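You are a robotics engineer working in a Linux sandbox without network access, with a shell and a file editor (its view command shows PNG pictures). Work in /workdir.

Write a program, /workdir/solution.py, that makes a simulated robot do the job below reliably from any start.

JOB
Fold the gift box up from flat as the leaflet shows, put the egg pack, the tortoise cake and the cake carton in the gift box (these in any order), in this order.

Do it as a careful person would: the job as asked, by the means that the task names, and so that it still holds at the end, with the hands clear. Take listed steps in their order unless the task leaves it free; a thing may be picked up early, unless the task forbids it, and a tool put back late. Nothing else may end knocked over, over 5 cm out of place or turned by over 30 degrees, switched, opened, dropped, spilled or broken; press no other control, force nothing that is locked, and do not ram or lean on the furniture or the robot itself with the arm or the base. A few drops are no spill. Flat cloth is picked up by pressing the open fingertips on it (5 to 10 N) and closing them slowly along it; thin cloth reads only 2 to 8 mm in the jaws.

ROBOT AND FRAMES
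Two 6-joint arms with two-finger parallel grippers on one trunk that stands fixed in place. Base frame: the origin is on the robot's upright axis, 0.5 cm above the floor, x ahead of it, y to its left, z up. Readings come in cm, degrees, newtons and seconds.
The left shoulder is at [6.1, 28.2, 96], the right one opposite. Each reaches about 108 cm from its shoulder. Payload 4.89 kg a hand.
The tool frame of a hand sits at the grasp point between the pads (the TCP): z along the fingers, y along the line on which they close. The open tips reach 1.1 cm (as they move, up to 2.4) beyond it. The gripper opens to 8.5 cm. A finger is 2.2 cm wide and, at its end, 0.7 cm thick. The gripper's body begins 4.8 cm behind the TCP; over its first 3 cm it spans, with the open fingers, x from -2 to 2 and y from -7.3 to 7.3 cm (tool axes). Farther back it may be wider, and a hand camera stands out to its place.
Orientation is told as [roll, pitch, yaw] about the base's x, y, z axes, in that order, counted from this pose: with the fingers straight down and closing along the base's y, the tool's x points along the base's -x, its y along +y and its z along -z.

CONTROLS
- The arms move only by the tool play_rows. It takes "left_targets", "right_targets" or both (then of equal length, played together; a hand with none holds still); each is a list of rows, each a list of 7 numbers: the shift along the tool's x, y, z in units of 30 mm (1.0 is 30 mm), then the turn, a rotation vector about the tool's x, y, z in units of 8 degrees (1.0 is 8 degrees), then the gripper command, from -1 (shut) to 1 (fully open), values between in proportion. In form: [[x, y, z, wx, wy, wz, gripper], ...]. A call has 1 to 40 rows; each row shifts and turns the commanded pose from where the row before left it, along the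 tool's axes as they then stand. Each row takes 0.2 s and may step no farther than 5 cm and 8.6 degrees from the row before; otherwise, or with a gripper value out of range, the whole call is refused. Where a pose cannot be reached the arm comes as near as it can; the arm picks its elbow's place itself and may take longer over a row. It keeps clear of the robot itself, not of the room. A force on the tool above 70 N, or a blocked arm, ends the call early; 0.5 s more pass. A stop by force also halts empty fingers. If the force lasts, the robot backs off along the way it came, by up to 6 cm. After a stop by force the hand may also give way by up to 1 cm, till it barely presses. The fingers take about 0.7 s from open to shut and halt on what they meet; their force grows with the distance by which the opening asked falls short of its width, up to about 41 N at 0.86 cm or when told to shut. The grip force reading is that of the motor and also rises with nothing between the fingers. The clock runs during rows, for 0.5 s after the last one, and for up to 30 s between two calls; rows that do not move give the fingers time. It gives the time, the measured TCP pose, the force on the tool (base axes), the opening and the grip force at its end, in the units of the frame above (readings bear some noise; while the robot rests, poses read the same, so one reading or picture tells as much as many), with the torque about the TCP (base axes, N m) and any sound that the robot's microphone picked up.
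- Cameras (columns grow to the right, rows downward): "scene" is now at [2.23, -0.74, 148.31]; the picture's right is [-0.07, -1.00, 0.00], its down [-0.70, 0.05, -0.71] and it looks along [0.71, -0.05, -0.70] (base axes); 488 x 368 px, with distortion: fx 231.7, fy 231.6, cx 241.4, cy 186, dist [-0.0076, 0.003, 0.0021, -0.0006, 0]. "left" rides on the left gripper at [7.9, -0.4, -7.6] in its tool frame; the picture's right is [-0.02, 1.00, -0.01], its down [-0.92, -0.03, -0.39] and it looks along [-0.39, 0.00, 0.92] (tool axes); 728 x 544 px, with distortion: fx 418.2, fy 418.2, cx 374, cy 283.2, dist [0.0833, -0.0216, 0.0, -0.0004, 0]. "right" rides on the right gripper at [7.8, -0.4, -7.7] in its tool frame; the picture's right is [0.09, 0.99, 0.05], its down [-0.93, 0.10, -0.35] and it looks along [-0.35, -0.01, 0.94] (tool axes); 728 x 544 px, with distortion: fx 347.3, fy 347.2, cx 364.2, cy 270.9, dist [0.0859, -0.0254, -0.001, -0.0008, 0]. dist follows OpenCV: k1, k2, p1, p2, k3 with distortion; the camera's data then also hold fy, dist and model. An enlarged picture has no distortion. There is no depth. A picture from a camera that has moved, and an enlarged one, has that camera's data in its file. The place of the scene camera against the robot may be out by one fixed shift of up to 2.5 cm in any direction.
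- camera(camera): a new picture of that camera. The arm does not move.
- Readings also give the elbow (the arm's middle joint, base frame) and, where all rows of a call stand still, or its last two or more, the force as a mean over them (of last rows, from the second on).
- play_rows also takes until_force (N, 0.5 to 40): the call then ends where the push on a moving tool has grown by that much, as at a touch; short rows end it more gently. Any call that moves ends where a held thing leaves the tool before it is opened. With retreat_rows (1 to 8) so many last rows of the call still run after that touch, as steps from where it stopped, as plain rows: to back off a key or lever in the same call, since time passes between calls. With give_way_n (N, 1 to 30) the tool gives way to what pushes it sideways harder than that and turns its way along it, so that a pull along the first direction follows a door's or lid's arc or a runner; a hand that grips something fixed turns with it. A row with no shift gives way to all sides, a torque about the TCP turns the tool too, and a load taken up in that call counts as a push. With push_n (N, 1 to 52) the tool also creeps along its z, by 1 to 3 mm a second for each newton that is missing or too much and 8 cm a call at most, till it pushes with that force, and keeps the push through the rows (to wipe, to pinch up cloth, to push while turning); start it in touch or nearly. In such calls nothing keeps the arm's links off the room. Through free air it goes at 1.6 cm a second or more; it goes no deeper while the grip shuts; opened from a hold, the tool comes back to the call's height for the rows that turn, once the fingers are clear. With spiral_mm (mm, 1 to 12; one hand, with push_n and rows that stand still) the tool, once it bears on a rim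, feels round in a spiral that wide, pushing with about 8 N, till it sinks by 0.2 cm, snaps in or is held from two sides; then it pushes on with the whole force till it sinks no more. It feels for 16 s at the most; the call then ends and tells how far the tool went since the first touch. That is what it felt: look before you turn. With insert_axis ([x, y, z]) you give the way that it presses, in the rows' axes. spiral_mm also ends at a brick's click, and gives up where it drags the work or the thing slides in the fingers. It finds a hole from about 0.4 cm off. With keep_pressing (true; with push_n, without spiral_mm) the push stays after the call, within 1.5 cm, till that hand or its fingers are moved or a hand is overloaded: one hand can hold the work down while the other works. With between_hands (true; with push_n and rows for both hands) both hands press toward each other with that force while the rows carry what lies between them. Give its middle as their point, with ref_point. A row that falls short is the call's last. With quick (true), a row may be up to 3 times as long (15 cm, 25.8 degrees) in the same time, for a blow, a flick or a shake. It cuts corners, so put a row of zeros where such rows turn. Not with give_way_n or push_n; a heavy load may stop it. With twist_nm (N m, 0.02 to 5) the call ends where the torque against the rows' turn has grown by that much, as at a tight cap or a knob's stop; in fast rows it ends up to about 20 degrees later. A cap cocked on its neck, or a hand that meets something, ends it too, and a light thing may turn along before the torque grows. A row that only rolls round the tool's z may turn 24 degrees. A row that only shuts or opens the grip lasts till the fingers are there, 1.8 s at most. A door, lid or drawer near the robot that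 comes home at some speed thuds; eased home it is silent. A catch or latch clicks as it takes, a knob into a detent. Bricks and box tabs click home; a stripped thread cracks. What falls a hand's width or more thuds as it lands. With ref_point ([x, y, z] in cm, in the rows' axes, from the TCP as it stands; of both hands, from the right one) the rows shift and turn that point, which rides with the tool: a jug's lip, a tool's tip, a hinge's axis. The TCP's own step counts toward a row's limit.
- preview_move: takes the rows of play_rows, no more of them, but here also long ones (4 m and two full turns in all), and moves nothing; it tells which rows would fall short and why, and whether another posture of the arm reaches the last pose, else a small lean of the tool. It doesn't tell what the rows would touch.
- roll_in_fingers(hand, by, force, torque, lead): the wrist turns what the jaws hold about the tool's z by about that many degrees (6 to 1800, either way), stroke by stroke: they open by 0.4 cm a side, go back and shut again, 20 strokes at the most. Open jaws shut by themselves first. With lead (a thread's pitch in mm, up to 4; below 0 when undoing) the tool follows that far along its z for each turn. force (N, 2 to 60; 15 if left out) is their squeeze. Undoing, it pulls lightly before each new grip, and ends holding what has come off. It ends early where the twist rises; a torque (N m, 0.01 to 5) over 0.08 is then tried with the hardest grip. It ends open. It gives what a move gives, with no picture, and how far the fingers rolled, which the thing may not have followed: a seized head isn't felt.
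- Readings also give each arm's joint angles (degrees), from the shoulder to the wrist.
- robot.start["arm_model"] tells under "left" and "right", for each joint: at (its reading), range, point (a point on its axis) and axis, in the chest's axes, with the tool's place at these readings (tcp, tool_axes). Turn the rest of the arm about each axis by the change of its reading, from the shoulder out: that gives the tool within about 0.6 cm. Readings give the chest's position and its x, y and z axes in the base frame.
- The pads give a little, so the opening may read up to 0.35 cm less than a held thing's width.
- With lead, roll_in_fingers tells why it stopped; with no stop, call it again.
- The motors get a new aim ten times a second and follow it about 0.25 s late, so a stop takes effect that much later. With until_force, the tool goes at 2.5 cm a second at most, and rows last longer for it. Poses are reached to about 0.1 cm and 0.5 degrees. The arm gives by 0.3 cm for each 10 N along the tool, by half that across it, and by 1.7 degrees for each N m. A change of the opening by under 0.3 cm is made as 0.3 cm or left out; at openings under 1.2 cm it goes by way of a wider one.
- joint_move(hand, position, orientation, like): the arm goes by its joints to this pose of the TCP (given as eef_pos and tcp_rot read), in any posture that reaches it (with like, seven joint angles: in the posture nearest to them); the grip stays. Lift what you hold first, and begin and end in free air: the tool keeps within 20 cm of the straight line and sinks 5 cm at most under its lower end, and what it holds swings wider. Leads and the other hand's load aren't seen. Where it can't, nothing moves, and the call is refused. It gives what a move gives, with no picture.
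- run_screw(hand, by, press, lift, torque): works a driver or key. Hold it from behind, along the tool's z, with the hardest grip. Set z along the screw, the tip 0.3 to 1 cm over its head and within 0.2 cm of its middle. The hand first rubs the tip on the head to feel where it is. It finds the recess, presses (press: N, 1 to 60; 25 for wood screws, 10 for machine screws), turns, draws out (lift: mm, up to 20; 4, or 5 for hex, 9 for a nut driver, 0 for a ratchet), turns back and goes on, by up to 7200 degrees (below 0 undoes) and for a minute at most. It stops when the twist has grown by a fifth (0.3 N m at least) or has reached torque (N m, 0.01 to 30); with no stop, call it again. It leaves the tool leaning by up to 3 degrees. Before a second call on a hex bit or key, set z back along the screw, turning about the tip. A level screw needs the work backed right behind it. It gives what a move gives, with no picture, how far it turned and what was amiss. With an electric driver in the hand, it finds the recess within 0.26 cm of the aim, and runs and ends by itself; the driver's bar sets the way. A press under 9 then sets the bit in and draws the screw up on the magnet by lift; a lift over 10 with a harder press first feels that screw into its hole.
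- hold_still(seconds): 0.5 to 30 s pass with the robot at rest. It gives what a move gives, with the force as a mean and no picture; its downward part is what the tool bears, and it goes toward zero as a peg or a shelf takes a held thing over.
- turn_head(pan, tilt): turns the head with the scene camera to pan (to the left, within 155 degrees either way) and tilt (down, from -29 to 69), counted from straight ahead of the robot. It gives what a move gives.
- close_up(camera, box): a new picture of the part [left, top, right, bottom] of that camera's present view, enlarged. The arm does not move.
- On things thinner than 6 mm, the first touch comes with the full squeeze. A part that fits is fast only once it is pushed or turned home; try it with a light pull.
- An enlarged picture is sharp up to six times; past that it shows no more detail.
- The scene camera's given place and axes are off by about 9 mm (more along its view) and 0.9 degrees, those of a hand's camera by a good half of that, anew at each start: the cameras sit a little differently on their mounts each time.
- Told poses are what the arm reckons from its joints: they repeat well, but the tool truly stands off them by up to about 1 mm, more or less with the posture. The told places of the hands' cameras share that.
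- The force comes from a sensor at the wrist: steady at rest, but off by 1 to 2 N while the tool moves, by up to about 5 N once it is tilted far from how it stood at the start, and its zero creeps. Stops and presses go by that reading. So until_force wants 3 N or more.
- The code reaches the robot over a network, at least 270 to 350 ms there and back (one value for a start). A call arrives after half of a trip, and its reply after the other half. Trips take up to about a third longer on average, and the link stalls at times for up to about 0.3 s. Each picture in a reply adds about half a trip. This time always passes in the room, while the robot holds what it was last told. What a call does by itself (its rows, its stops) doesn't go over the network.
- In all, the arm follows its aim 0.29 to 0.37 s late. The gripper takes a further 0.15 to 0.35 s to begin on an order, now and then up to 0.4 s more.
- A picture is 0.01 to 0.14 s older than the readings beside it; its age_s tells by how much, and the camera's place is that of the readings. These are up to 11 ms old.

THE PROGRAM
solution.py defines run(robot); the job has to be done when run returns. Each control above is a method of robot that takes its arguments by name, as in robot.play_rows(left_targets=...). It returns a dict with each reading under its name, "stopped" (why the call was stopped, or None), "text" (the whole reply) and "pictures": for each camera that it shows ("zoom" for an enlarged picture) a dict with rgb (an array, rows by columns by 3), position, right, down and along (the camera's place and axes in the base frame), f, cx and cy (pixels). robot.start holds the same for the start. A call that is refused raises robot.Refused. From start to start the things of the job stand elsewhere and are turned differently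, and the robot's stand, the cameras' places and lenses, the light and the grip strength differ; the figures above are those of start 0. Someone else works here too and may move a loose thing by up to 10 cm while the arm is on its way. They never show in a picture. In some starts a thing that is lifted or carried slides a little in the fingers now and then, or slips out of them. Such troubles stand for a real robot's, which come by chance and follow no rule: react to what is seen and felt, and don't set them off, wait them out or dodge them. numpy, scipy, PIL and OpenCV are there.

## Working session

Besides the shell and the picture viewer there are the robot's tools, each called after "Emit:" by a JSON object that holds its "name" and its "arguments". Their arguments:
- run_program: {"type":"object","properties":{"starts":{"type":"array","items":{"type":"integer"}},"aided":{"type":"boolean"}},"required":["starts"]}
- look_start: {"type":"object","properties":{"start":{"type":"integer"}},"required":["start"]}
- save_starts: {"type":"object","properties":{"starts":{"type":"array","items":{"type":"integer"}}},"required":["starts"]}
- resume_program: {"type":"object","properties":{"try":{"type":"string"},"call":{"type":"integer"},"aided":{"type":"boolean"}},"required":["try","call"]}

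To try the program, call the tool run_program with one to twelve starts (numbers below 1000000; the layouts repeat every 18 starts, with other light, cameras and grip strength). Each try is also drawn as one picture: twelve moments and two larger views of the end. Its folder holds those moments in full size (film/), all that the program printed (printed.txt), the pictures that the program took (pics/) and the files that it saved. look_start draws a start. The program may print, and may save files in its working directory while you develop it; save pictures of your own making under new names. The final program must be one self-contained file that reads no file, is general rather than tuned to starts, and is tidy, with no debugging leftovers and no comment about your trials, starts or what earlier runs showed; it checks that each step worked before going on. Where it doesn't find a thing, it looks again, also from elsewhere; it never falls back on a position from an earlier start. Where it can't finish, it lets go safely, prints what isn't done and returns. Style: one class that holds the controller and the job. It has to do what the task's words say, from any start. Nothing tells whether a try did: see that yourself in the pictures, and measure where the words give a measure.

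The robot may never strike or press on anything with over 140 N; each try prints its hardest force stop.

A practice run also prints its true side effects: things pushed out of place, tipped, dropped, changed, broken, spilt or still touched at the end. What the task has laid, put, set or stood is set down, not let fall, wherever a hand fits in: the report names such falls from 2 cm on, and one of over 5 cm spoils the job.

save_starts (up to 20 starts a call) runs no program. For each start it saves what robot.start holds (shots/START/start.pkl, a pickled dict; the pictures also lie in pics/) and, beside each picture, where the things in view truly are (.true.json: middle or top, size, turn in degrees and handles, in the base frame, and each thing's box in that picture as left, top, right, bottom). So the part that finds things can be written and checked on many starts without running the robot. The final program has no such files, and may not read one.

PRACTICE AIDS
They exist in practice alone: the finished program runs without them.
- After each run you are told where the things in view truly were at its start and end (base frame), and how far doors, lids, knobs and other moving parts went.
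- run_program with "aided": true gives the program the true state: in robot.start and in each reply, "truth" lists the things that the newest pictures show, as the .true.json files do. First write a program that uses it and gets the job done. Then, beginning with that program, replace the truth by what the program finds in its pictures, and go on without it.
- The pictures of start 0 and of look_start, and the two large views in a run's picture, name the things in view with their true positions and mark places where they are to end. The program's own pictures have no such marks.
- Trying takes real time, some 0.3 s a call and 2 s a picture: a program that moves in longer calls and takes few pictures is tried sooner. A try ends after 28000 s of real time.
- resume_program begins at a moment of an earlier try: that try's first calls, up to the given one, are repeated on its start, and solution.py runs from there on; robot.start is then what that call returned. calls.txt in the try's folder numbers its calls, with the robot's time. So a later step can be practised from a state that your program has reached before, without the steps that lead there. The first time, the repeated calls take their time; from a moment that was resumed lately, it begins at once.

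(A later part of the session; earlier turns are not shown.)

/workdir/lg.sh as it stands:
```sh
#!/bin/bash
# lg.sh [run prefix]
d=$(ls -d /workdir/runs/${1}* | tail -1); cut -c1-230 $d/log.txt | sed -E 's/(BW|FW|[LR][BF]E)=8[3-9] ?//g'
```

Emit:
{"name": "run_program", "arguments": {"starts": [1,13,18,20,21,22,25,27,32,33], "aided": true}}

```text
start 1: the program ran to its end; ended at 671 s after 287 calls; force stops 0; side effects: none; picture: runs/046_start1/film.png
truly, at the start (base frame, cm): gift box middle [84.1, -18.1, 73.8], turned -79.0 degrees; egg pack middle [86.4, 17.6, 76.7], turned -54.0 degrees; gift box inside top [84.5, -18.0, 73.9], turned -79.0 degrees; tortoise cake middle [77.4, 15.8, 75.4], turned -105.0 degrees; cake carton middle [70.2, 11.1, 76.0], turned 94.0 degrees; gift box right front ear middle [77.8, -31.7, 73.8], turned to 0.0 degrees (shut 90.0, open 0.0); gift box front wall middle [75.3, -19.8, 73.8], turned to 0.0 degrees (shut 90.0, open 0.0); gift box right outer wall middle [86.5, -30.0, 73.8], turned to 0.0 degrees (shut 90.0, open 0.0); gift box right wall top middle [87.0, -32.8, 73.8], turned to 0.0 degrees (shut 90.0, open 0.0); gift box right inner wall middle [87.6, -35.5, 73.8], turned to 0.0 degrees (shut 90.0, open 0.0); gift box left front ear middle [73.0, -7.9, 73.8], turned to 0.0 degrees (shut 90.0, open 0.0); gift box left outer wall middle [81.7, -6.1, 73.8], turned to 0.0 degrees (shut 90.0, open 0.0); gift box right back ear middle [95.1, -28.2, 73.8], turned to 0.0 degrees (shut 90.0, open 0.0); gift box back wall middle [92.9, -16.3, 73.8], turned to 0.0 degrees (shut 90.0, open 0.0); gift box left wall top middle [81.1, -3.3, 73.8], turned to 0.0 degrees (shut 90.0, open 0.0)
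truly, at the end (base frame, cm): gift box middle [69.9, -15.0, 73.8], turned -78.0 degrees; egg pack middle [69.3, -8.9, 76.4], turned 9.0 degrees; gift box inside top [70.3, -14.9, 73.9], turned -78.0 degrees; tortoise cake middle [69.8, -14.3, 75.2], turned -112.0 degrees; cake carton middle [70.9, -19.9, 75.8], turned -168.0 degrees; gift box left wall top middle [67.9, -5.8, 79.0], turned to 88.8 degrees (shut 90.0, open 0.0); gift box right wall top middle [71.9, -24.1, 79.0], turned to 88.6 degrees (shut 90.0, open 0.0); gift box back wall middle [76.1, -13.6, 76.4], turned to 89.4 degrees (shut 90.0, open 0.0); gift box front wall middle [63.7, -16.3, 76.4], turned to 90.3 degrees (shut 90.0, open 0.0); gift box left inner wall middle [68.0, -6.1, 76.4], turned to 90.5 degrees (shut 90.0, open 0.0); gift box right inner wall middle [71.8, -23.8, 76.4], turned to 90.6 degrees (shut 90.0, open 0.0); gift box right outer wall middle [71.9, -24.3, 76.4], turned to 89.5 degrees (shut 90.0, open 0.0); gift box left outer wall middle [67.9, -5.6, 76.4], turned to 89.5 degrees (shut 90.0, open 0.0); gift box left back ear middle [71.4, -5.1, 76.2], turned to 89.6 degrees (shut 90.0, open 0.0); gift box right back ear middle [75.4, -23.4, 76.2], turned to 89.6 degrees (shut 90.0, open 0.0); gift box left front ear middle [64.5, -6.6, 76.2], turned to 89.6 degrees (shut 90.0, open 0.0)
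truly, parts that move: gift box right front ear turns from 90 (shut) to 0 (open) degrees: 0 at the start, -27.7 to 144.3 on the way, 89.6 at the end; gift box front wall turns from 90 (shut) to 0 (open) degrees: 0 at the start, 0 to 149.9 on the way, 90.3 at the end; gift box right outer wall turns from 90 (shut) to 0 (open) degrees: 0 at the start, 0 to 91.3 on the way, 89.5 at the end; gift box right wall top turns from 90 (shut) to 0 (open) degrees: 0 at the start, 0 to 103.4 on the way, 88.6 at the end; gift box right inner wall turns from 90 (shut) to 0 (open) degrees: 0 at the start, 0 to 107.8 on the way, 90.6 at the end; gift box left front ear turns from 90 (shut) to 0 (open) degrees: 0 at the start, -27.7 to 144.9 on the way, 89.6 at the end; gift box left outer wall turns from 90 (shut) to 0 (open) degrees: 0 at the start, 0 to 90.5 on the way, 89.5 at the end; gift box right back ear turns from 90 (shut) to 0 (open) degrees: 0 at the start, -34.6 to 143.9 on the way, 89.6 at the end

start 13: the program ran to its end; ended at 610 s after 274 calls; force stops 0; side effects: none; picture: runs/046_start13/film.png
truly, at the start (base frame, cm): gift box middle [60.8, -18.4, 73.4], turned -98.0 degrees; egg pack middle [77.3, 17.0, 76.6], turned 92.0 degrees; gift box inside top [61.2, -18.5, 73.5], turned -98.0 degrees; tortoise cake middle [65.4, 18.5, 75.0], turned 178.0 degrees; cake carton middle [57.3, 19.6, 75.5], turned -83.0 degrees; gift box right back ear middle [67.7, -31.7, 73.4], turned to 0.0 degrees (shut 90.0, open 0.0); gift box right outer wall middle [59.0, -30.5, 73.4], turned to 0.0 degrees (shut 90.0, open 0.0); gift box right wall top middle [58.6, -33.3, 73.4], turned to 0.0 degrees (shut 90.0, open 0.0); gift box right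 inner wall middle [58.2, -36.0, 73.4], turned to 0.0 degrees (shut 90.0, open 0.0); gift box back wall middle [69.7, -19.7, 73.4], turned to 0.0 degrees (shut 90.0, open 0.0); sweets tray middle [66.6, 18.0, 74.0], turned -92.0 degrees; gift box right front ear middle [50.3, -29.2, 73.4], turned to 0.0 degrees (shut 90.0, open 0.0); gift box front wall middle [51.9, -17.1, 73.4], turned to 0.0 degrees (shut 90.0, open 0.0); gift box leaflet middle [94.9, -18.7, 86.6], turned -93.0 degrees; gift box left back ear middle [71.3, -7.7, 73.4], turned to 0.0 degrees (shut 90.0, open 0.0); gift box left outer wall middle [62.6, -6.3, 73.4], turned to 0.0 degrees (shut 90.0, open 0.0)
truly, at the end (base frame, cm): gift box middle [61.5, -19.7, 73.4], turned -98.0 degrees; egg pack middle [62.4, -13.6, 76.4], turned 171.0 degrees; gift box inside top [61.9, -19.7, 73.5], turned -98.0 degrees; tortoise cake middle [61.5, -19.8, 74.7], turned 178.0 degrees; cake carton middle [60.5, -26.0, 75.3], turned -8.0 degrees; gift box right wall top middle [60.3, -29.0, 78.6], turned to 88.8 degrees (shut 90.0, open 0.0); gift box left wall top middle [62.8, -10.4, 78.6], turned to 88.6 degrees (shut 90.0, open 0.0); gift box front wall middle [55.2, -18.8, 76.0], turned to 88.9 degrees (shut 90.0, open 0.0); gift box back wall middle [67.9, -20.5, 76.0], turned to 88.9 degrees (shut 90.0, open 0.0); gift box right inner wall middle [60.3, -28.7, 76.1], turned to 90.4 degrees (shut 90.0, open 0.0); gift box right outer wall middle [60.2, -29.2, 76.0], turned to 89.5 degrees (shut 90.0, open 0.0); gift box left inner wall middle [62.8, -10.7, 76.1], turned to 90.6 degrees (shut 90.0, open 0.0); gift box right front ear middle [56.7, -28.5, 75.9], turned to 89.6 degrees (shut 90.0, open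 0.0); gift box left outer wall middle [62.8, -10.2, 76.0], turned to 89.5 degrees (shut 90.0, open 0.0); gift box right back ear middle [63.8, -29.4, 75.9], turned to 89.6 degrees (shut 90.0, open 0.0); gift box left front ear middle [59.3, -9.9, 75.9], turned to 89.6 degrees (shut 90.0, open 0.0)
truly, parts that move: gift box right back ear turns from 90 (shut) to 0 (open) degrees: 0 at the start, -40.1 to 143.4 on the way, 89.6 at the end; gift box right outer wall turns from 90 (shut) to 0 (open) degrees: 0 at the start, 0 to 91.1 on the way, 89.5 at the end; gift box right wall top turns from 90 (shut) to 0 (open) degrees: 0 at the start, 0 to 102.7 on the way, 88.8 at the end; gift box right inner wall turns from 90 (shut) to 0 (open) degrees: 0 at the start, 0 to 106.3 on the way, 90.4 at the end; gift box back wall turns from 90 (shut) to 0 (open) degrees: 0 at the start, 0 to 152.6 on the way, 88.9 at the end; gift box right front ear turns from 90 (shut) to 0 (open) degrees: 0 at the start, -29.8 to 145 on the way, 89.6 at the end; gift box front wall turns from 90 (shut) to 0 (open) degrees: 0 at the start, 0 to 150.5 on the way, 88.9 at the end; gift box left back ear turns from 90 (shut) to 0 (open) degrees: 0 at the start, -40.1 to 144.9 on the way, 89.6 at the end

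start 18: the program ran to its end; ended at 677 s after 298 calls; force stops 0; side effects: none; picture: runs/046_start18/film.png
truly, at the start (base frame, cm): gift box middle [77.0, -18.1, 73.6], turned -76.0 degrees; egg pack middle [85.8, 15.9, 76.8], turned 106.0 degrees; gift box inside top [77.4, -18.0, 73.7], turned -76.0 degrees; tortoise cake middle [77.9, 17.4, 75.3], turned -14.0 degrees; cake carton middle [69.3, 15.1, 75.8], turned 74.0 degrees; gift box front wall middle [68.3, -20.2, 73.6], turned to 0.0 degrees (shut 90.0, open 0.0); gift box left front ear middle [65.6, -8.4, 73.6], turned to 0.0 degrees (shut 90.0, open 0.0); gift box right front ear middle [71.3, -32.0, 73.6], turned to 0.0 degrees (shut 90.0, open 0.0); gift box left outer wall middle [74.1, -6.2, 73.6], turned to 0.0 degrees (shut 90.0, open 0.0); gift box left wall top middle [73.4, -3.5, 73.6], turned to 0.0 degrees (shut 90.0, open 0.0); gift box left inner wall middle [72.8, -0.8, 73.6], turned to 0.0 degrees (shut 90.0, open 0.0); gift box right outer wall middle [79.9, -29.9, 73.6], turned to 0.0 degrees (shut 90.0, open 0.0); gift box right wall top middle [80.6, -32.7, 73.6], turned to 0.0 degrees (shut 90.0, open 0.0); sweets tray middle [77.6, 16.2, 74.2], turned -92.0 degrees; gift box left back ear middle [82.7, -4.2, 73.6], turned to 0.0 degrees (shut 90.0, open 0.0); gift box back wall middle [85.7, -15.9, 73.6], turned to 0.0 degrees (shut 90.0, open 0.0)
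truly, at the end (base frame, cm): gift box middle [69.2, -14.6, 73.6], turned -75.0 degrees; egg pack middle [67.7, -8.5, 76.5], turned -164.0 degrees; gift box inside top [69.6, -14.4, 73.7], turned -75.0 degrees; tortoise cake middle [69.3, -14.8, 75.0], turned -13.0 degrees; cake carton middle [70.9, -20.6, 75.5], turned -165.0 degrees; gift box right wall top middle [71.6, -23.6, 78.8], turned to 89.4 degrees (shut 90.0, open 0.0); gift box left wall top middle [66.7, -5.5, 78.8], turned to 88.4 degrees (shut 90.0, open 0.0); gift box front wall middle [63.0, -16.2, 76.2], turned to 89.6 degrees (shut 90.0, open 0.0); gift box back wall middle [75.3, -12.9, 76.2], turned to 89.2 degrees (shut 90.0, open 0.0); gift box right inner wall middle [71.5, -23.3, 76.3], turned to 89.8 degrees (shut 90.0, open 0.0); gift box right outer wall middle [71.7, -23.8, 76.2], turned to 89.5 degrees (shut 90.0, open 0.0); gift box left inner wall middle [66.8, -5.8, 76.3], turned to 90.8 degrees (shut 90.0, open 0.0); gift box left outer wall middle [66.7, -5.3, 76.2], turned to 89.5 degrees (shut 90.0, open 0.0); gift box right front ear middle [68.2, -24.5, 76.1], turned to 89.6 degrees (shut 90.0, open 0.0); gift box right back ear middle [75.1, -22.7, 76.1], turned to 89.6 degrees (shut 90.0, open 0.0); gift box left front ear middle [63.3, -6.4, 76.1], turned to 89.6 degrees (shut 90.0, open 0.0)
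truly, parts that move: gift box front wall turns from 90 (shut) to 0 (open) degrees: 0 at the start, 0 to 150.1 on the way, 89.6 at the end; gift box left front ear turns from 90 (shut) to 0 (open) degrees: 0 at the start, -28.1 to 144.1 on the way, 89.6 at the end; gift box right front ear turns from 90 (shut) to 0 (open) degrees: 0 at the start, -28.1 to 144.7 on the way, 89.6 at the end; gift box left outer wall turns from 90 (shut) to 0 (open) degrees: 0 at the start, 0 to 90.5 on the way, 89.5 at the end; gift box left wall top turns from 90 (shut) to 0 (open) degrees: 0 at the start, 0 to 103.2 on the way, 88.4 at the end; gift box left inner wall turns from 90 (shut) to 0 (open) degrees: 0 at the start, -1.6 to 105.7 on the way, 90.8 at the end; gift box right outer wall turns from 90 (shut) to 0 (open) degrees: 0 at the start, 0 to 91.1 on the way, 89.5 at the end; gift box right wall top turns from 90 (shut) to 0 (open) degrees: 0 at the start, 0 to 100.8 on the way, 89.4 at the end

start 20: the program ran to its end; ended at 643 s after 282 calls; force stops 0; side effects: none; picture: runs/046_start20/film.png
truly, at the start (base frame, cm): gift box middle [79.9, -20.3, 73.6], turned -57.0 degrees; egg pack middle [71.8, 16.9, 76.7], turned 118.0 degrees; gift box inside top [80.2, -20.1, 73.7], turned -57.0 degrees; tortoise cake middle [63.0, 15.4, 75.2], turned -174.0 degrees; cake carton middle [55.3, 13.4, 75.9], turned 113.0 degrees; gift box left front ear middle [65.8, -15.1, 73.6], turned to 0.0 degrees (shut 90.0, open 0.0); gift box front wall middle [72.4, -25.3, 73.6], turned to 0.0 degrees (shut 90.0, open 0.0); gift box left outer wall middle [73.2, -10.2, 73.6], turned to 0.0 degrees (shut 90.0, open 0.0); gift box left wall top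 middle [71.6, -7.8, 73.6], turned to 0.0 degrees (shut 90.0, open 0.0); gift box right front ear middle [79.2, -35.3, 73.6], turned to 0.0 degrees (shut 90.0, open 0.0); gift box left inner wall middle [70.1, -5.5, 73.6], turned to 0.0 degrees (shut 90.0, open 0.0); sweets tray middle [63.0, 14.2, 74.2], turned -80.0 degrees; gift box right outer wall middle [86.6, -30.5, 73.6], turned to 0.0 degrees (shut 90.0, open 0.0); gift box left back ear middle [80.5, -5.4, 73.6], turned to 0.0 degrees (shut 90.0, open 0.0)
truly, at the end (base frame, cm): gift box middle [70.7, -19.6, 73.6], turned -56.0 degrees; egg pack middle [67.3, -14.7, 76.5], turned -146.0 degrees; gift box inside top [71.1, -19.3, 73.7], turned -56.0 degrees; tortoise cake middle [70.6, -19.5, 74.9], turned -174.0 degrees; cake carton middle [73.8, -24.3, 75.6], turned -146.0 degrees; gift box left wall top middle [65.5, -11.8, 78.8], turned to 88.8 degrees (shut 90.0, open 0.0); gift box right wall top middle [76.0, -27.3, 78.8], turned to 89.2 degrees (shut 90.0, open 0.0); gift box back wall middle [76.0, -16.0, 76.2], turned to 89.4 degrees (shut 90.0, open 0.0); gift box front wall middle [65.5, -23.1, 76.2], turned to 90.0 degrees (shut 90.0, open 0.0); gift box left inner wall middle [65.6, -12.0, 76.3], turned to 90.4 degrees (shut 90.0, open 0.0); gift box right inner wall middle [75.8, -27.1, 76.3], turned to 90.0 degrees (shut 90.0, open 0.0); gift box left outer wall middle [65.4, -11.6, 76.2], turned to 89.5 degrees (shut 90.0, open 0.0); gift box right outer wall middle [76.1, -27.5, 76.2], turned to 89.5 degrees (shut 90.0, open 0.0); gift box left back ear middle [68.4, -9.8, 76.1], turned to 89.6 degrees (shut 90.0, open 0.0); gift box left front ear middle [62.6, -13.8, 76.1], turned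 to 89.6 degrees (shut 90.0, open 0.0); gift box right back ear middle [78.9, -25.3, 76.1], turned to 89.6 degrees (shut 90.0, open 0.0)
truly, parts that move: gift box left front ear turns from 90 (shut) to 0 (open) degrees: 0 at the start, -33.8 to 143.3 on the way, 89.6 at the end; gift box front wall turns from 90 (shut) to 0 (open) degrees: 0 at the start, 0 to 151.3 on the way, 90 at the end; gift box left outer wall turns from 90 (shut) to 0 (open) degrees: 0 at the start, 0 to 90.5 on the way, 89.5 at the end; gift box left wall top turns from 90 (shut) to 0 (open) degrees: 0 at the start, 0 to 102 on the way, 88.8 at the end; gift box right front ear turns from 90 (shut) to 0 (open) degrees: 0 at the start, -33.8 to 145.3 on the way, 89.6 at the end; gift box left inner wall turns from 90 (shut) to 0 (open) degrees: 0 at the start, -1.4 to 107.4 on the way, 90.4 at the end; gift box right outer wall turns from 90 (shut) to 0 (open) degrees: 0 at the start, 0 to 90.8 on the way, 89.5 at the end; gift box left back ear turns from 90 (shut) to 0 (open) degrees: 0 at the start, -36.1 to 145.4 on the way, 89.6 at the end

start 21: the program ran to its end; ended at 613 s after 272 calls; force stops 0; side effects: none; picture: runs/046_start21/film.png
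truly, at the start (base frame, cm): gift box middle [42.8, -9.6, 73.3], turned -87.0 degrees; egg pack middle [51.9, 23.9, 76.5], turned -99.0 degrees; gift box inside top [43.1, -9.6, 73.4], turned -87.0 degrees; tortoise cake middle [44.9, 24.4, 74.8], turned 179.0 degrees; cake carton middle [36.4, 26.2, 75.4], turned 100.0 degrees; gift box leaflet middle [74.8, -7.2, 86.4], turned -91.0 degrees; gift box back wall middle [51.7, -9.1, 73.3], turned to 0.0 degrees (shut 90.0, open 0.0); gift box right back ear middle [52.2, -21.3, 73.3], turned to 0.0 degrees (shut 90.0, open 0.0); gift box right outer wall middle [43.4, -21.8, 73.3], turned to 0.0 degrees (shut 90.0, open 0.0); gift box left back ear middle [50.9, 3.0, 73.3], turned to 0.0 degrees (shut 90.0, open 0.0); gift box right wall top middle [43.6, -24.6, 73.3], turned to 0.0 degrees (shut 90.0, open 0.0); gift box right inner wall middle [43.7, -27.4, 73.3], turned to 0.0 degrees (shut 90.0, open 0.0); gift box left outer wall middle [42.1, 2.6, 73.3], turned to 0.0 degrees (shut 90.0, open 0.0); gift box front wall middle [33.8, -10.1, 73.3], turned to 0.0 degrees (shut 90.0, open 0.0); gift box left wall top middle [41.9, 5.4, 73.3], turned to 0.0 degrees (shut 90.0, open 0.0); gift box right front ear middle [34.6, -22.2, 73.3], turned to 0.0 degrees (shut 90.0, open 0.0)
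truly, at the end (base frame, cm): gift box middle [43.3, -10.7, 73.2], turned -87.0 degrees; egg pack middle [43.0, -4.7, 76.3], turned 3.0 degrees; gift box inside top [43.7, -10.7, 73.3], turned -87.0 degrees; tortoise cake middle [42.9, -11.0, 74.6], turned 178.0 degrees; cake carton middle [43.7, -17.2, 75.2], turned -177.0 degrees; gift box right wall top middle [43.8, -20.0, 78.5], turned to 89.6 degrees (shut 90.0, open 0.0); gift box left wall top middle [42.8, -1.3, 78.5], turned to 88.9 degrees (shut 90.0, open 0.0); gift box back wall middle [49.7, -10.3, 75.9], turned to 89.1 degrees (shut 90.0, open 0.0); gift box front wall middle [36.9, -11.0, 75.9], turned to 89.3 degrees (shut 90.0, open 0.0); gift box right inner wall middle [43.8, -19.8, 75.9], turned to 89.6 degrees (shut 90.0, open 0.0); gift box right outer wall middle [43.8, -20.3, 75.9], turned to 89.5 degrees (shut 90.0, open 0.0); gift box left inner wall middle [42.8, -1.6, 75.9], turned to 90.4 degrees (shut 90.0, open 0.0); gift box right back ear middle [47.4, -19.8, 75.7], turned to 89.6 degrees (shut 90.0, open 0.0); gift box right front ear middle [40.2, -20.2, 75.7], turned to 89.6 degrees (shut 90.0, open 0.0); gift box left outer wall middle [42.8, -1.1, 75.9], turned to 89.5 degrees (shut 90.0, open 0.0); gift box left back ear middle [46.4, -1.1, 75.7], turned to 89.6 degrees (shut 90.0, open 0.0)
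truly, parts that move: gift box back wall turns from 90 (shut) to 0 (open) degrees: 0 at the start, 0 to 152.8 on the way, 89.1 at the end; gift box right back ear turns from 90 (shut) to 0 (open) degrees: 0 at the start, -41 to 145.2 on the way, 89.6 at the end; gift box right outer wall turns from 90 (shut) to 0 (open) degrees: 0 at the start, 0 to 90.9 on the way, 89.5 at the end; gift box left back ear turns from 90 (shut) to 0 (open) degrees: 0 at the start, -41 to 145.5 on the way, 89.6 at the end; gift box right wall top turns from 90 (shut) to 0 (open) degrees: 0 at the start, 0 to 101 on the way, 89.6 at the end; gift box right inner wall turns from 90 (shut) to 0 (open) degrees: 0 at the start, 0 to 107.4 on the way, 89.6 at the end; gift box left outer wall turns from 90 (shut) to 0 (open) degrees: 0 at the start, 0 to 90.5 on the way, 89.5 at the end; gift box front wall turns from 90 (shut) to 0 (open) degrees: 0 at the start, 0 to 150.2 on the way, 89.3 at the end

start 22: the program ran to its end; ended at 678 s after 295 calls; force stops 0; side effects: none; picture: runs/046_start22/film.png
truly, at the start (base frame, cm): gift box middle [47.8, -19.3, 73.7], turned -81.0 degrees; egg pack middle [52.0, 17.8, 76.8], turned -76.0 degrees; gift box inside top [48.2, -19.3, 73.8], turned -81.0 degrees; tortoise cake middle [42.7, 15.3, 75.4], turned -17.0 degrees; cake carton middle [36.0, 10.9, 75.9], turned -75.0 degrees; gift box back wall middle [56.7, -17.9, 73.7], turned to 0.0 degrees (shut 90.0, open 0.0); sweets tray middle [43.8, 14.7, 74.3], turned -68.0 degrees; gift box right back ear middle [58.5, -29.9, 73.7], turned to 0.0 degrees (shut 90.0, open 0.0); gift box right outer wall middle [49.8, -31.4, 73.7], turned to 0.0 degrees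 (shut 90.0, open 0.0); gift box leaflet middle [78.7, -13.9, 86.9], turned -80.0 degrees; gift box front wall middle [39.0, -20.8, 73.7], turned to 0.0 degrees (shut 90.0, open 0.0); gift box left back ear middle [54.5, -5.9, 73.7], turned to 0.0 degrees (shut 90.0, open 0.0); gift box left outer wall middle [45.8, -7.3, 73.7], turned to 0.0 degrees (shut 90.0, open 0.0); gift box right wall top middle [50.3, -34.2, 73.7], turned to 0.0 degrees (shut 90.0, open 0.0); gift box left wall top middle [45.4, -4.5, 73.7], turned to 0.0 degrees (shut 90.0, open 0.0); gift box right front ear middle [41.1, -32.7, 73.7], turned to 0.0 degrees (shut 90.0, open 0.0)
truly, at the end (base frame, cm): gift box middle [49.7, -20.2, 73.7], turned -80.0 degrees; egg pack middle [48.8, -13.8, 76.6], turned 9.0 degrees; gift box inside top [50.1, -20.2, 73.8], turned -80.0 degrees; tortoise cake middle [50.0, -20.2, 75.1], turned -18.0 degrees; cake carton middle [50.8, -26.4, 75.6], turned 9.0 degrees; gift box right wall top middle [51.3, -29.5, 78.9], turned to 88.8 degrees (shut 90.0, open 0.0); gift box left wall top middle [48.1, -11.0, 78.9], turned to 89.3 degrees (shut 90.0, open 0.0); gift box front wall middle [43.4, -21.3, 76.3], turned to 89.4 degrees (shut 90.0, open 0.0); gift box back wall middle [56.0, -19.1, 76.3], turned to 89.4 degrees (shut 90.0, open 0.0); gift box right inner wall middle [51.2, -29.2, 76.4], turned to 90.4 degrees (shut 90.0, open 0.0); gift box left inner wall middle [48.2, -11.3, 76.4], turned to 89.9 degrees (shut 90.0, open 0.0); gift box right outer wall middle [51.3, -29.7, 76.3], turned to 89.5 degrees (shut 90.0, open 0.0); gift box left outer wall middle [48.1, -10.8, 76.3], turned to 89.5 degrees (shut 90.0, open 0.0); gift box right front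 ear middle [47.7, -30.0, 76.2], turned to 89.6 degrees (shut 90.0, open 0.0); gift box left front ear middle [44.6, -11.6, 76.2], turned to 89.6 degrees (shut 90.0, open 0.0); gift box left back ear middle [51.6, -10.4, 76.2], turned to 89.6 degrees (shut 90.0, open 0.0)
truly, parts that move: gift box back wall turns from 90 (shut) to 0 (open) degrees: 0 at the start, 0 to 153 on the way, 89.4 at the end; gift box right back ear turns from 90 (shut) to 0 (open) degrees: 0 at the start, -41.7 to 145 on the way, 89.6 at the end; gift box right outer wall turns from 90 (shut) to 0 (open) degrees: 0 at the start, 0 to 90.8 on the way, 89.5 at the end; gift box front wall turns from 90 (shut) to 0 (open) degrees: 0 at the start, 0 to 152.7 on the way, 89.4 at the end; gift box left back ear turns from 90 (shut) to 0 (open) degrees: 0 at the start, -41.7 to 145.7 on the way, 89.6 at the end; gift box left outer wall turns from 90 (shut) to 0 (open) degrees: 0 at the start, 0 to 90.5 on the way, 89.5 at the end; gift box right wall top turns from 90 (shut) to 0 (open) degrees: 0 at the start, 0 to 103.6 on the way, 88.8 at the end; gift box left wall top turns from 90 (shut) to 0 (open) degrees: 0 at the start, 0 to 102.2 on the way, 89.3 at the end

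start 25: the program ran to its end; ended at 615 s after 269 calls; force stops 0; side effects: none; picture: runs/046_start25/film.png
truly, at the start (base frame, cm): gift box middle [50.8, -22.1, 74.2], turned -80.0 degrees; egg pack middle [54.1, 18.3, 77.2], turned -56.0 degrees; gift box inside top [51.2, -22.1, 74.3], turned -80.0 degrees; tortoise cake middle [47.6, 14.3, 76.0], turned -117.0 degrees; cake carton middle [37.8, 13.7, 76.4], turned 65.0 degrees; gift box right back ear middle [61.6, -32.5, 74.2], turned to 0.0 degrees (shut 90.0, open 0.0); gift box right outer wall middle [53.0, -34.1, 74.2], turned to 0.0 degrees (shut 90.0, open 0.0); gift box right wall top middle [53.5, -36.9, 74.2], turned to 0.0 degrees (shut 90.0, open 0.0); gift box right inner wall middle [54.0, -39.7, 74.2], turned to 0.0 degrees (shut 90.0, open 0.0); gift box back wall middle [59.6, -20.5, 74.2], turned to 0.0 degrees (shut 90.0, open 0.0); gift box leaflet middle [82.0, -16.7, 87.4], turned -83.0 degrees; gift box right front ear middle [44.3, -35.7, 74.2], turned to 0.0 degrees (shut 90.0, open 0.0); gift box front wall middle [42.0, -23.8, 74.2], turned to 0.0 degrees (shut 90.0, open 0.0); gift box left back ear middle [57.2, -8.6, 74.2], turned to 0.0 degrees (shut 90.0, open 0.0); sweets tray middle [46.4, 15.1, 74.8], turned -73.0 degrees; gift box left outer wall middle [48.6, -10.1, 74.2], turned to 0.0 degrees (shut 90.0, open 0.0)
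truly, at the end (base frame, cm): gift box middle [51.5, -23.2, 74.2], turned -80.0 degrees; egg pack middle [50.9, -17.0, 77.0], turned 7.0 degrees; gift box inside top [51.9, -23.2, 74.3], turned -80.0 degrees; tortoise cake middle [51.4, -22.8, 75.7], turned -116.0 degrees; cake carton middle [52.6, -29.4, 76.1], turned -170.0 degrees; gift box left wall top middle [49.8, -14.0, 79.4], turned to 89.4 degrees (shut 90.0, open 0.0); gift box right wall top middle [53.1, -32.5, 79.4], turned to 89.8 degrees (shut 90.0, open 0.0); gift box front wall middle [45.2, -24.4, 76.8], turned to 89.4 degrees (shut 90.0, open 0.0); gift box back wall middle [57.7, -22.1, 76.8], turned to 89.4 degrees (shut 90.0, open 0.0); gift box left inner wall middle [49.9, -14.3, 76.9], turned to 89.8 degrees (shut 90.0, open 0.0); gift box right inner wall middle [53.1, -32.2, 76.9], turned to 89.4 degrees (shut 90.0, open 0.0); gift box right outer wall middle [53.2, -32.7, 76.9], turned to 89.5 degrees (shut 90.0, open 0.0); gift box left outer wall middle [49.8, -13.8, 76.9], turned to 89.5 degrees (shut 90.0, open 0.0); gift box right front ear middle [49.6, -33.1, 76.7], turned to 89.6 degrees (shut 90.0, open 0.0); gift box left front ear middle [46.3, -14.6, 76.7], turned to 89.6 degrees (shut 90.0, open 0.0); gift box right back ear middle [56.6, -31.8, 76.7], turned to 89.6 degrees (shut 90.0, open 0.0)
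truly, parts that move: gift box right back ear turns from 90 (shut) to 0 (open) degrees: 0 at the start, -46.3 to 143 on the way, 89.6 at the end; gift box right outer wall turns from 90 (shut) to 0 (open) degrees: 0 at the start, 0 to 90.9 on the way, 89.5 at the end; gift box right wall top turns from 90 (shut) to 0 (open) degrees: 0 at the start, 0 to 102.4 on the way, 89.8 at the end; gift box right inner wall turns from 90 (shut) to 0 (open) degrees: 0 at the start, 0 to 106.4 on the way, 89.4 at the end; gift box back wall turns from 90 (shut) to 0 (open) degrees: 0 at the start, 0 to 154.1 on the way, 89.4 at the end; gift box right front ear turns from 90 (shut) to 0 (open) degrees: 0 at the start, -35.6 to 144.1 on the way, 89.6 at the end; gift box front wall turns from 90 (shut) to 0 (open) degrees: 0 at the start, 0 to 151.6 on the way, 89.4 at the end; gift box left back ear turns from 90 (shut) to 0 (open) degrees: 0 at the start, -46.3 to 144.6 on the way, 89.6 at the end

start 27: the program ran to its end; ended at 625 s after 261 calls; force stops 0; side effects: none; picture: runs/046_start27/film.png
truly, at the start (base frame, cm): gift box middle [64.9, -17.8, 73.6], turned -87.0 degrees; egg pack middle [72.0, 11.8, 76.7], turned -88.0 degrees; gift box inside top [65.3, -17.8, 73.7], turned -87.0 degrees; tortoise cake middle [62.7, 15.6, 75.2], turned -22.0 degrees; cake carton middle [56.0, 16.6, 75.7], turned -102.0 degrees; gift box front wall middle [55.9, -18.3, 73.6], turned to 0.0 degrees (shut 90.0, open 0.0); gift box right front ear middle [56.8, -30.4, 73.6], turned to 0.0 degrees (shut 90.0, open 0.0); gift box right outer wall middle [65.6, -30.0, 73.6], turned to 0.0 degrees (shut 90.0, open 0.0); gift box left front ear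 middle [55.4, -6.2, 73.6], turned to 0.0 degrees (shut 90.0, open 0.0); gift box right wall top middle [65.7, -32.8, 73.6], turned to 0.0 degrees (shut 90.0, open 0.0); gift box left outer wall middle [64.1, -5.6, 73.6], turned to 0.0 degrees (shut 90.0, open 0.0); gift box back wall middle [73.8, -17.3, 73.6], turned to 0.0 degrees (shut 90.0, open 0.0); gift box right inner wall middle [65.9, -35.6, 73.6], turned to 0.0 degrees (shut 90.0, open 0.0); gift box left wall top middle [64.0, -2.8, 73.6], turned to 0.0 degrees (shut 90.0, open 0.0); gift box right back ear middle [74.4, -29.4, 73.6], turned to 0.0 degrees (shut 90.0, open 0.0); sweets tray middle [63.4, 15.1, 74.1], turned -105.0 degrees
truly, at the end (base frame, cm): gift box middle [65.5, -19.1, 73.6], turned -87.0 degrees; egg pack middle [65.2, -12.8, 76.5], turned 1.0 degrees; gift box inside top [65.9, -19.1, 73.7], turned -87.0 degrees; tortoise cake middle [66.0, -19.2, 75.0], turned -21.0 degrees; cake carton middle [65.9, -25.6, 75.5], turned 2.0 degrees; gift box right wall top middle [66.0, -28.5, 78.8], turned to 88.5 degrees (shut 90.0, open 0.0); gift box left wall top middle [65.1, -9.8, 78.8], turned to 88.9 degrees (shut 90.0, open 0.0); gift box back wall middle [71.9, -18.8, 76.2], turned to 89.4 degrees (shut 90.0, open 0.0); gift box front wall middle [59.2, -19.4, 76.2], turned to 89.4 degrees (shut 90.0, open 0.0); gift box right inner wall middle [65.9, -28.2, 76.3], turned to 90.7 degrees (shut 90.0, open 0.0); gift box left inner wall middle [65.1, -10.1, 76.3], turned to 90.3 degrees (shut 90.0, open 0.0); gift box right outer wall middle [66.0, -28.7, 76.2], turned to 89.5 degrees (shut 90.0, open 0.0); gift box left outer wall middle [65.1, -9.5, 76.2], turned to 89.5 degrees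 (shut 90.0, open 0.0); gift box right back ear middle [69.5, -28.3, 76.1], turned to 89.6 degrees (shut 90.0, open 0.0); gift box right front ear middle [62.4, -28.6, 76.1], turned to 89.6 degrees (shut 90.0, open 0.0); gift box left back ear middle [68.7, -9.6, 76.1], turned to 89.6 degrees (shut 90.0, open 0.0)
truly, parts that move: gift box front wall turns from 90 (shut) to 0 (open) degrees: 0 at the start, 0 to 150.8 on the way, 89.4 at the end; gift box right front ear turns from 90 (shut) to 0 (open) degrees: 0 at the start, -31.4 to 143.7 on the way, 89.6 at the end; gift box right outer wall turns from 90 (shut) to 0 (open) degrees: 0 at the start, 0 to 91.2 on the way, 89.5 at the end; gift box left front ear turns from 90 (shut) to 0 (open) degrees: 0 at the start, -31.4 to 143.9 on the way, 89.6 at the end; gift box right wall top turns from 90 (shut) to 0 (open) degrees: 0 at the start, -0.4 to 103.2 on the way, 88.5 at the end; gift box left outer wall turns from 90 (shut) to 0 (open) degrees: 0 at the start, 0 to 90.5 on the way, 89.5 at the end; gift box back wall turns from 90 (shut) to 0 (open) degrees: 0 at the start, 0 to 150.5 on the way, 89.4 at the end; gift box right inner wall turns from 90 (shut) to 0 (open) degrees: 0 at the start, 0 to 105.8 on the way, 90.7 at the end

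start 32: the program ran to its end; ended at 604 s after 272 calls; force stops 0; side effects: none; picture: runs/046_start32/film.png
truly, at the start (base frame, cm): gift box middle [45.5, -13.2, 73.2], turned -87.0 degrees; egg pack middle [51.8, 21.6, 76.2], turned 121.0 degrees; gift box inside top [45.9, -13.2, 73.3], turned -87.0 degrees; tortoise cake middle [42.9, 22.1, 74.9], turned -36.0 degrees; cake carton middle [34.1, 20.7, 75.3], turned 17.0 degrees; gift box right back ear middle [54.9, -24.9, 73.2], turned to 0.0 degrees (shut 90.0, open 0.0); gift box back wall middle [54.4, -12.7, 73.2], turned to 0.0 degrees (shut 90.0, open 0.0); gift box right outer wall middle [46.1, -25.4, 73.2], turned to 0.0 degrees (shut 90.0, open 0.0); gift box right wall top middle [46.3, -28.2, 73.2], turned to 0.0 degrees (shut 90.0, open 0.0); gift box right inner wall middle [46.4, -31.0, 73.2], turned to 0.0 degrees (shut 90.0, open 0.0); teal toddler t-shirt middle [87.2, 43.0, 76.4], its own corners (two of the hem, then the upper outer ends) [[81.1, 41.9, 73.3], [86.5, 42.4, 73.3], [91.6, 33.2, 73.2], [81.2, 49.5, 73.2]], the middle of its top edge [96.4, 42.6, 73.6], 20% lying open; gift box leaflet middle [79.0, -7.7, 86.4], turned -83.0 degrees; gift box right front ear middle [37.3, -25.8, 73.2], turned to 0.0 degrees (shut 90.0, open 0.0); sweets tray middle [43.4, 21.2, 73.8], turned -81.0 degrees; gift box front wall middle [36.5, -13.7, 73.2], turned to 0.0 degrees (shut 90.0, open 0.0); gift box left back ear middle [53.6, -0.6, 73.2], turned to 0.0 degrees (shut 90.0, open 0.0)
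truly, at the end (base frame, cm): gift box middle [46.0, -14.6, 73.2], turned -87.0 degrees; egg pack middle [45.9, -8.5, 76.0], turned -179.0 degrees; gift box inside top [46.4, -14.5, 73.3], turned -87.0 degrees; tortoise cake middle [46.0, -14.8, 74.7], turned -37.0 degrees; cake carton middle [46.5, -21.1, 75.1], turned 3.0 degrees; gift box right wall top middle [46.5, -23.9, 78.4], turned to 89.2 degrees (shut 90.0, open 0.0); gift box left wall top middle [45.6, -5.2, 78.4], turned to 90.0 degrees (shut 90.0, open 0.0); gift box back wall middle [52.4, -14.2, 75.8], turned to 88.9 degrees (shut 90.0, open 0.0); gift box front wall middle [39.6, -14.9, 75.8], turned to 88.9 degrees (shut 90.0, open 0.0); gift box right inner wall middle [46.4, -23.6, 75.9], turned to 90.0 degrees (shut 90.0, open 0.0); gift box right outer wall middle [46.5, -24.1, 75.8], turned to 89.5 degrees (shut 90.0, open 0.0); gift box left inner wall middle [45.6, -5.5, 75.9], turned to 89.2 degrees (shut 90.0, open 0.0); gift box right back ear middle [50.0, -23.7, 75.7], turned to 89.6 degrees (shut 90.0, open 0.0); gift box right front ear middle [42.9, -24.1, 75.7], turned to 89.6 degrees (shut 90.0, open 0.0); gift box left outer wall middle [45.6, -5.0, 75.8], turned to 89.5 degrees (shut 90.0, open 0.0); gift box left back ear middle [49.2, -5.0, 75.7], turned to 89.6 degrees (shut 90.0, open 0.0)
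truly, parts that move: gift box right back ear turns from 90 (shut) to 0 (open) degrees: 0 at the start, -40.1 to 144.8 on the way, 89.6 at the end; gift box back wall turns from 90 (shut) to 0 (open) degrees: 0 at the start, 0 to 152.6 on the way, 88.9 at the end; gift box right outer wall turns from 90 (shut) to 0 (open) degrees: 0 at the start, 0 to 90.7 on the way, 89.5 at the end; gift box right wall top turns from 90 (shut) to 0 (open) degrees: 0 at the start, 0 to 103.4 on the way, 89.2 at the end; gift box right inner wall turns from 90 (shut) to 0 (open) degrees: 0 at the start, 0 to 107.6 on the way, 90 at the end; gift box right front ear turns from 90 (shut) to 0 (open) degrees: 0 at the start, -40 to 146.1 on the way, 89.6 at the end; gift box front wall turns from 90 (shut) to 0 (open) degrees: 0 at the start, 0 to 152.6 on the way, 88.9 at the end; gift box left back ear turns from 90 (shut) to 0 (open) degrees: 0 at the start, -40.1 to 143.1 on the way, 89.6 at the end

start 33: the program ran to its end; ended at 696 s after 297 calls; force stops 0; side effects: none; picture: runs/046_start33/film.png
truly, at the start (base frame, cm): gift box middle [42.2, -35.9, 73.9], turned -101.0 degrees; egg pack middle [58.1, -1.6, 77.1], turned -75.0 degrees; gift box inside top [42.6, -36.0, 74.0], turned -101.0 degrees; tortoise cake middle [48.8, -2.8, 75.5], turned 159.0 degrees; cake carton middle [39.3, -5.0, 76.0], turned 84.0 degrees; gift box right outer wall middle [39.9, -47.9, 73.9], turned to 0.0 degrees (shut 90.0, open 0.0); gift box right wall top middle [39.4, -50.7, 73.9], turned to 0.0 degrees (shut 90.0, open 0.0); gift box right back ear middle [48.5, -49.5, 73.9], turned to 0.0 degrees (shut 90.0, open 0.0); gift box right inner wall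 middle [38.8, -53.4, 73.9], turned to 0.0 degrees (shut 90.0, open 0.0); sweets tray middle [49.0, -3.8, 74.4], turned -81.0 degrees; gift box right front ear middle [31.3, -46.2, 73.9], turned to 0.0 degrees (shut 90.0, open 0.0); gift box back wall middle [51.0, -37.6, 73.9], turned to 0.0 degrees (shut 90.0, open 0.0); gift box front wall middle [33.4, -34.2, 73.9], turned to 0.0 degrees (shut 90.0, open 0.0); gift box left inner wall middle [45.5, -18.4, 73.9], turned to 0.0 degrees (shut 90.0, open 0.0); gift box left wall top middle [45.0, -21.1, 73.9], turned to 0.0 degrees (shut 90.0, open 0.0); gift box left outer wall middle [44.5, -23.9, 73.9], turned to 0.0 degrees (shut 90.0, open 0.0)
truly, at the end (base frame, cm): gift box middle [52.4, -31.0, 73.8], turned -102.0 degrees; egg pack middle [53.7, -25.1, 76.9], turned -12.0 degrees; gift box inside top [52.8, -31.0, 73.9], turned -102.0 degrees; tortoise cake middle [52.9, -31.2, 75.3], turned 155.0 degrees; cake carton middle [51.1, -37.3, 75.7], turned 168.0 degrees; gift box right wall top middle [50.4, -40.1, 79.1], turned to 88.6 degrees (shut 90.0, open 0.0); gift box left wall top middle [54.4, -21.8, 79.1], turned to 88.7 degrees (shut 90.0, open 0.0); gift box back wall middle [58.6, -32.3, 76.5], turned to 89.7 degrees (shut 90.0, open 0.0); gift box front wall middle [46.2, -29.6, 76.5], turned to 89.4 degrees (shut 90.0, open 0.0); gift box right inner wall middle [50.5, -39.8, 76.5], turned to 90.6 degrees (shut 90.0, open 0.0); gift box right outer wall middle [50.4, -40.3, 76.5], turned to 89.5 degrees (shut 90.0, open 0.0); gift box left inner wall middle [54.3, -22.1, 76.5], turned to 90.5 degrees (shut 90.0, open 0.0); gift box right back ear middle [53.9, -40.9, 76.3], turned to 89.6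 degrees (shut 90.0, open 0.0); gift box right front ear middle [47.0, -39.4, 76.3], turned to 89.6 degrees (shut 90.0, open 0.0); gift box left outer wall middle [54.4, -21.6, 76.5], turned to 89.5 degrees (shut 90.0, open 0.0); gift box left back ear middle [57.9, -22.6, 76.3], turned to 89.6 degrees (shut 90.0, open 0.0)
truly, parts that move: gift box right outer wall turns from 90 (shut) to 0 (open) degrees: 0 at the start, 0 to 91 on the way, 89.5 at the end; gift box right wall top turns from 90 (shut) to 0 (open) degrees: 0 at the start, -0.6 to 102.7 on the way, 88.6 at the end; gift box right back ear turns from 90 (shut) to 0 (open) degrees: 0 at the start, -45.8 to 144.5 on the way, 89.6 at the end; gift box right inner wall turns from 90 (shut) to 0 (open) degrees: 0 at the start, 0 to 96.2 on the way, 90.6 at the end; gift box right front ear turns from 90 (shut) to 0 (open) degrees: 0 at the start, -27.7 to 143 on the way, 89.6 at the end; gift box back wall turns from 90 (shut) to 0 (open) degrees: 0 at the start, 0 to 153.9 on the way, 89.7 at the end; gift box front wall turns from 90 (shut) to 0 (open) degrees: 0 at the start, 0 to 150 on the way, 89.4 at the end; gift box left inner wall turns from 90 (shut) to 0 (open) degrees: 0 at the start, -1.6 to 105.6 on the way, 90.5 at the end
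```

```bash
cd /workdir; for d in runs/046_*; do echo "== $d $(cat $d/printed.txt) $(grep -oE '(lift_edge|roll_in|pin|hover|pick|place|put_back)@' $d/log.txt | sort | uniq -c | tr -s ' \n' ' ')"; grep '!!' $d/log.txt | grep -vE "held thing left|click, click|out of reach" | cut -c1-140; done; ./lg.sh 046_start1/ | awk '$1>=205' | grep -E "@|!!" | cut -c1-150
```

```text
== runs/046_start1   3 hover@ 6 lift_edge@ 3 pick@ 8 pin@ 3 place@ 2 roll_in@ 
== runs/046_start13   3 hover@ 7 lift_edge@ 3 pick@ 9 pin@ 3 place@ 2 roll_in@ 
== runs/046_start18   3 hover@ 7 lift_edge@ 3 pick@ 9 pin@ 3 place@ 2 roll_in@ 
== runs/046_start20   3 hover@ 6 lift_edge@ 3 pick@ 8 pin@ 3 place@ 2 roll_in@ 
== runs/046_start21   3 hover@ 6 lift_edge@ 3 pick@ 8 pin@ 3 place@ 2 roll_in@ 
== runs/046_start22   3 hover@ 6 lift_edge@ 3 pick@ 9 pin@ 3 place@ 3 roll_in@ 
== runs/046_start25   3 hover@ 6 lift_edge@ 3 pick@ 8 pin@ 3 place@ 2 roll_in@ 
113  278 !! off right travel aim (12.0,-0.0,17.0) by (-0.1,0.0,0.6) F (-1,0,1)
== runs/046_start27   3 hover@ 7 lift_edge@ 3 pick@ 9 pin@ 3 place@ 2 roll_in@ 
== runs/046_start32   3 hover@ 6 lift_edge@ 3 pick@ 8 pin@ 3 place@ 2 roll_in@ 
== runs/046_start33   3 hover@ 7 lift_edge@ 3 pick@ 9 pin@ 3 place@ 2 roll_in@ cut: /workdir/runs/046_start1/solution.py/log.txt: Not a directory
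```

```bash
cd /workdir && awk '$1>=205' runs/046_start1/log.txt | grep -E "@|!!|fit gift" | sed -E 's/(BW|FW|[LR][BF]E)=[89][0-9] ?//g' | cut -c1-150 | head -32; echo; grep -E "roll_in|squeeze_end|lock_end|!!|pin@1[3-9]" runs/046_start22/log.txt | sed -E 's/(BW|FW|[LR][BF]E)=[89][0-9] ?//g' | cut -c1-130
```

```text
205  505 locate@203 left cake carton -> True | egg(-27.6,22.8,0.4)y24t0 tor(-27.7,13.6,0.4)y153t0 cak(-24.6,5.6,0.4)y172t0
208  510 hover@205 left cake carton -> True | egg(-27.6,22.8,0.4)y24t0 tor(-27.7,13.6,0.4)y153t0 cak(-24.6,5.6,0.4)y172t0
213  521 pick@208 left cake carton -> True | egg(-27.6,22.8,0.4)y24t0 tor(-27.7,13.6,0.4)y153t0 cak(-24.6,5.6,0.5)y172t0
217  528      fit gift box right err=(0.01,0.02,-0.03) yaw-0.2 q=0.95 
221  538      fit gift box right err=(0.03,0.00,-0.03) yaw-0.2 q=0.80 
223  542 place@213 left cake carton -> True | egg(-27.7,22.7,0.4)y24t0 tor(-27.7,13.5,0.4)y153t0 cak(3.5,-0.0,0.2)y90t0
228  555 push_to_end@223 left cake carton -> None | egg(-27.7,22.7,0.4)y24t0 tor(-27.7,13.5,0.4)y153t0 cak(6.2,-0.1,0.2)y90t0
230  559 locate@228 left cake carton -> True | egg(-27.7,22.7,0.4)y24t0 tor(-27.7,13.5,0.4)y153t0 cak(6.2,-0.1,0.2)y90t0
232  564 locate@230 left egg pack -> True | egg(-27.7,22.7,0.4)y24t0 tor(-27.7,13.5,0.4)y153t0 cak(6.2,-0.1,0.2)y90t0
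235  567 hover@232 left egg pack -> True | egg(-27.7,22.7,0.4)y24t0 tor(-27.7,13.5,0.4)y153t0 cak(6.2,-0.1,0.2)y90t0
240  578 pick@235 left egg pack -> True | egg(-27.7,22.7,0.4)y24t0 tor(-27.7,13.5,0.4)y153t0 cak(6.2,-0.1,0.2)y90t0
243  584      fit gift box right err=(0.03,0.05,-0.03) yaw-0.2 q=0.93 
247  592      fit gift box right err=(0.06,0.05,-0.03) yaw+0.0 q=0.87 
249  597 place@240 left egg pack -> True | egg(-3.6,0.4,0.1)y90t0 tor(-28.8,13.7,0.4)y153t0 cak(5.0,-0.1,0.2)y90t0
254  610 push_to_end@249 left egg pack -> None | egg(-6.4,0.6,0.1)y87t0 tor(-28.8,13.7,0.4)y153t0 cak(4.7,-0.1,0.2)y90t0
256  614 locate@254 left egg pack -> True | egg(-6.4,0.6,0.1)y87t0 tor(-28.8,13.7,0.4)y153t0 cak(4.7,-0.1,0.2)y90t0
258  618 locate@256 left tortoise cake -> True | egg(-6.4,0.6,0.1)y87t0 tor(-28.8,13.7,0.4)y153t0 cak(4.7,-0.1,0.2)y90t0
261  622 hover@258 left tortoise cake -> True | egg(-6.4,0.6,0.1)y87t0 tor(-28.8,13.7,0.4)y153t0 cak(4.7,-0.1,0.2)y90t0
269  638 !! STOP stopped in row 4 (left hand): the held thing left the tool; the commanded pose is now the measured one
274  646 pick@261 left tortoise cake -> True | egg(-6.4,0.6,0.1)y87t0 tor(-28.8,13.5,0.4)y152t0 cak(4.7,-0.1,0.2)y90t0
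277  652      fit gift box right err=(0.01,0.05,-0.03) yaw+0.1 q=0.91 
281  661      fit gift box right err=(0.01,0.04,-0.03) yaw+0.2 q=0.63 
283  665 place@274 left tortoise cake -> True | egg(-6.1,0.7,0.1)y87t0 tor(-0.7,0.0,0.1)y146t0 cak(5.0,-0.1,0.1)y90t0
285  667 locate@283 left tortoise cake -> True | egg(-6.1,0.7,0.1)y87t0 tor(-0.7,0.0,0.1)y146t0 cak(5.0,-0.1,0.1)y90t0
285  667 pack_sweets@192 -> None | LIW=90 LOW=90 LWT=89 RIW=91 ROW=90 RWT=89

 22   43 pin@15 left -> None | 
145  343 pin@144 left -> None | LIW=4 LOW=43 LWT=6 RIW=2 ROW=48 RWT=6
149  356 roll_in@145 right -> True | LIW=4 LOW=42 LWT=6 RIW=54 ROW=90 RWT=104
161  381 squeeze_end@149 right -> True | LIW=4 LOW=44 LWT=6 RIW=106 ROW=90 RWT=73
165  389 pin@165 left -> None | LIW=4 LOW=44 LWT=6 RIW=106 ROW=90 RWT=73
168  401 roll_in@165 right -> True | LIW=4 LOW=44 LWT=6 RIW=82 ROW=89 RWT=78
169  403 !! STOP stopped in row 4 (right hand): the held thing left the tool; the commanded pose is now the measured one
181  432 squeeze_end@168 right -> True | LIW=4 LOW=44 LWT=6 RIW=97 ROW=90 RWT=82
183  438 !! heard click, click
183  438 lock_end@144 right -> None | LIW=4 LOW=44 LWT=6 RIW=90 ROW=90 RWT=89
190  452 pin@183 right -> None | LIW=4 LOW=44 LWT=6 RIW=90 ROW=89 RWT=89
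194  466 roll_in@190 left -> True | LIW=58 LOW=90 LWT=102 RIW=90 ROW=89 RWT=89
206  491 squeeze_end@194 left -> True | LIW=99 LOW=90 LWT=80 RIW=90 ROW=89 RWT=89
208  497 !! heard click, click
208  497 lock_end@183 left -> None | LIW=90 LOW=90 LWT=89 RIW=90 ROW=90 RWT=89
277  644 !! STOP stopped in row 4 (left hand): the held thing left the tool; the commanded pose is now the measured one
```

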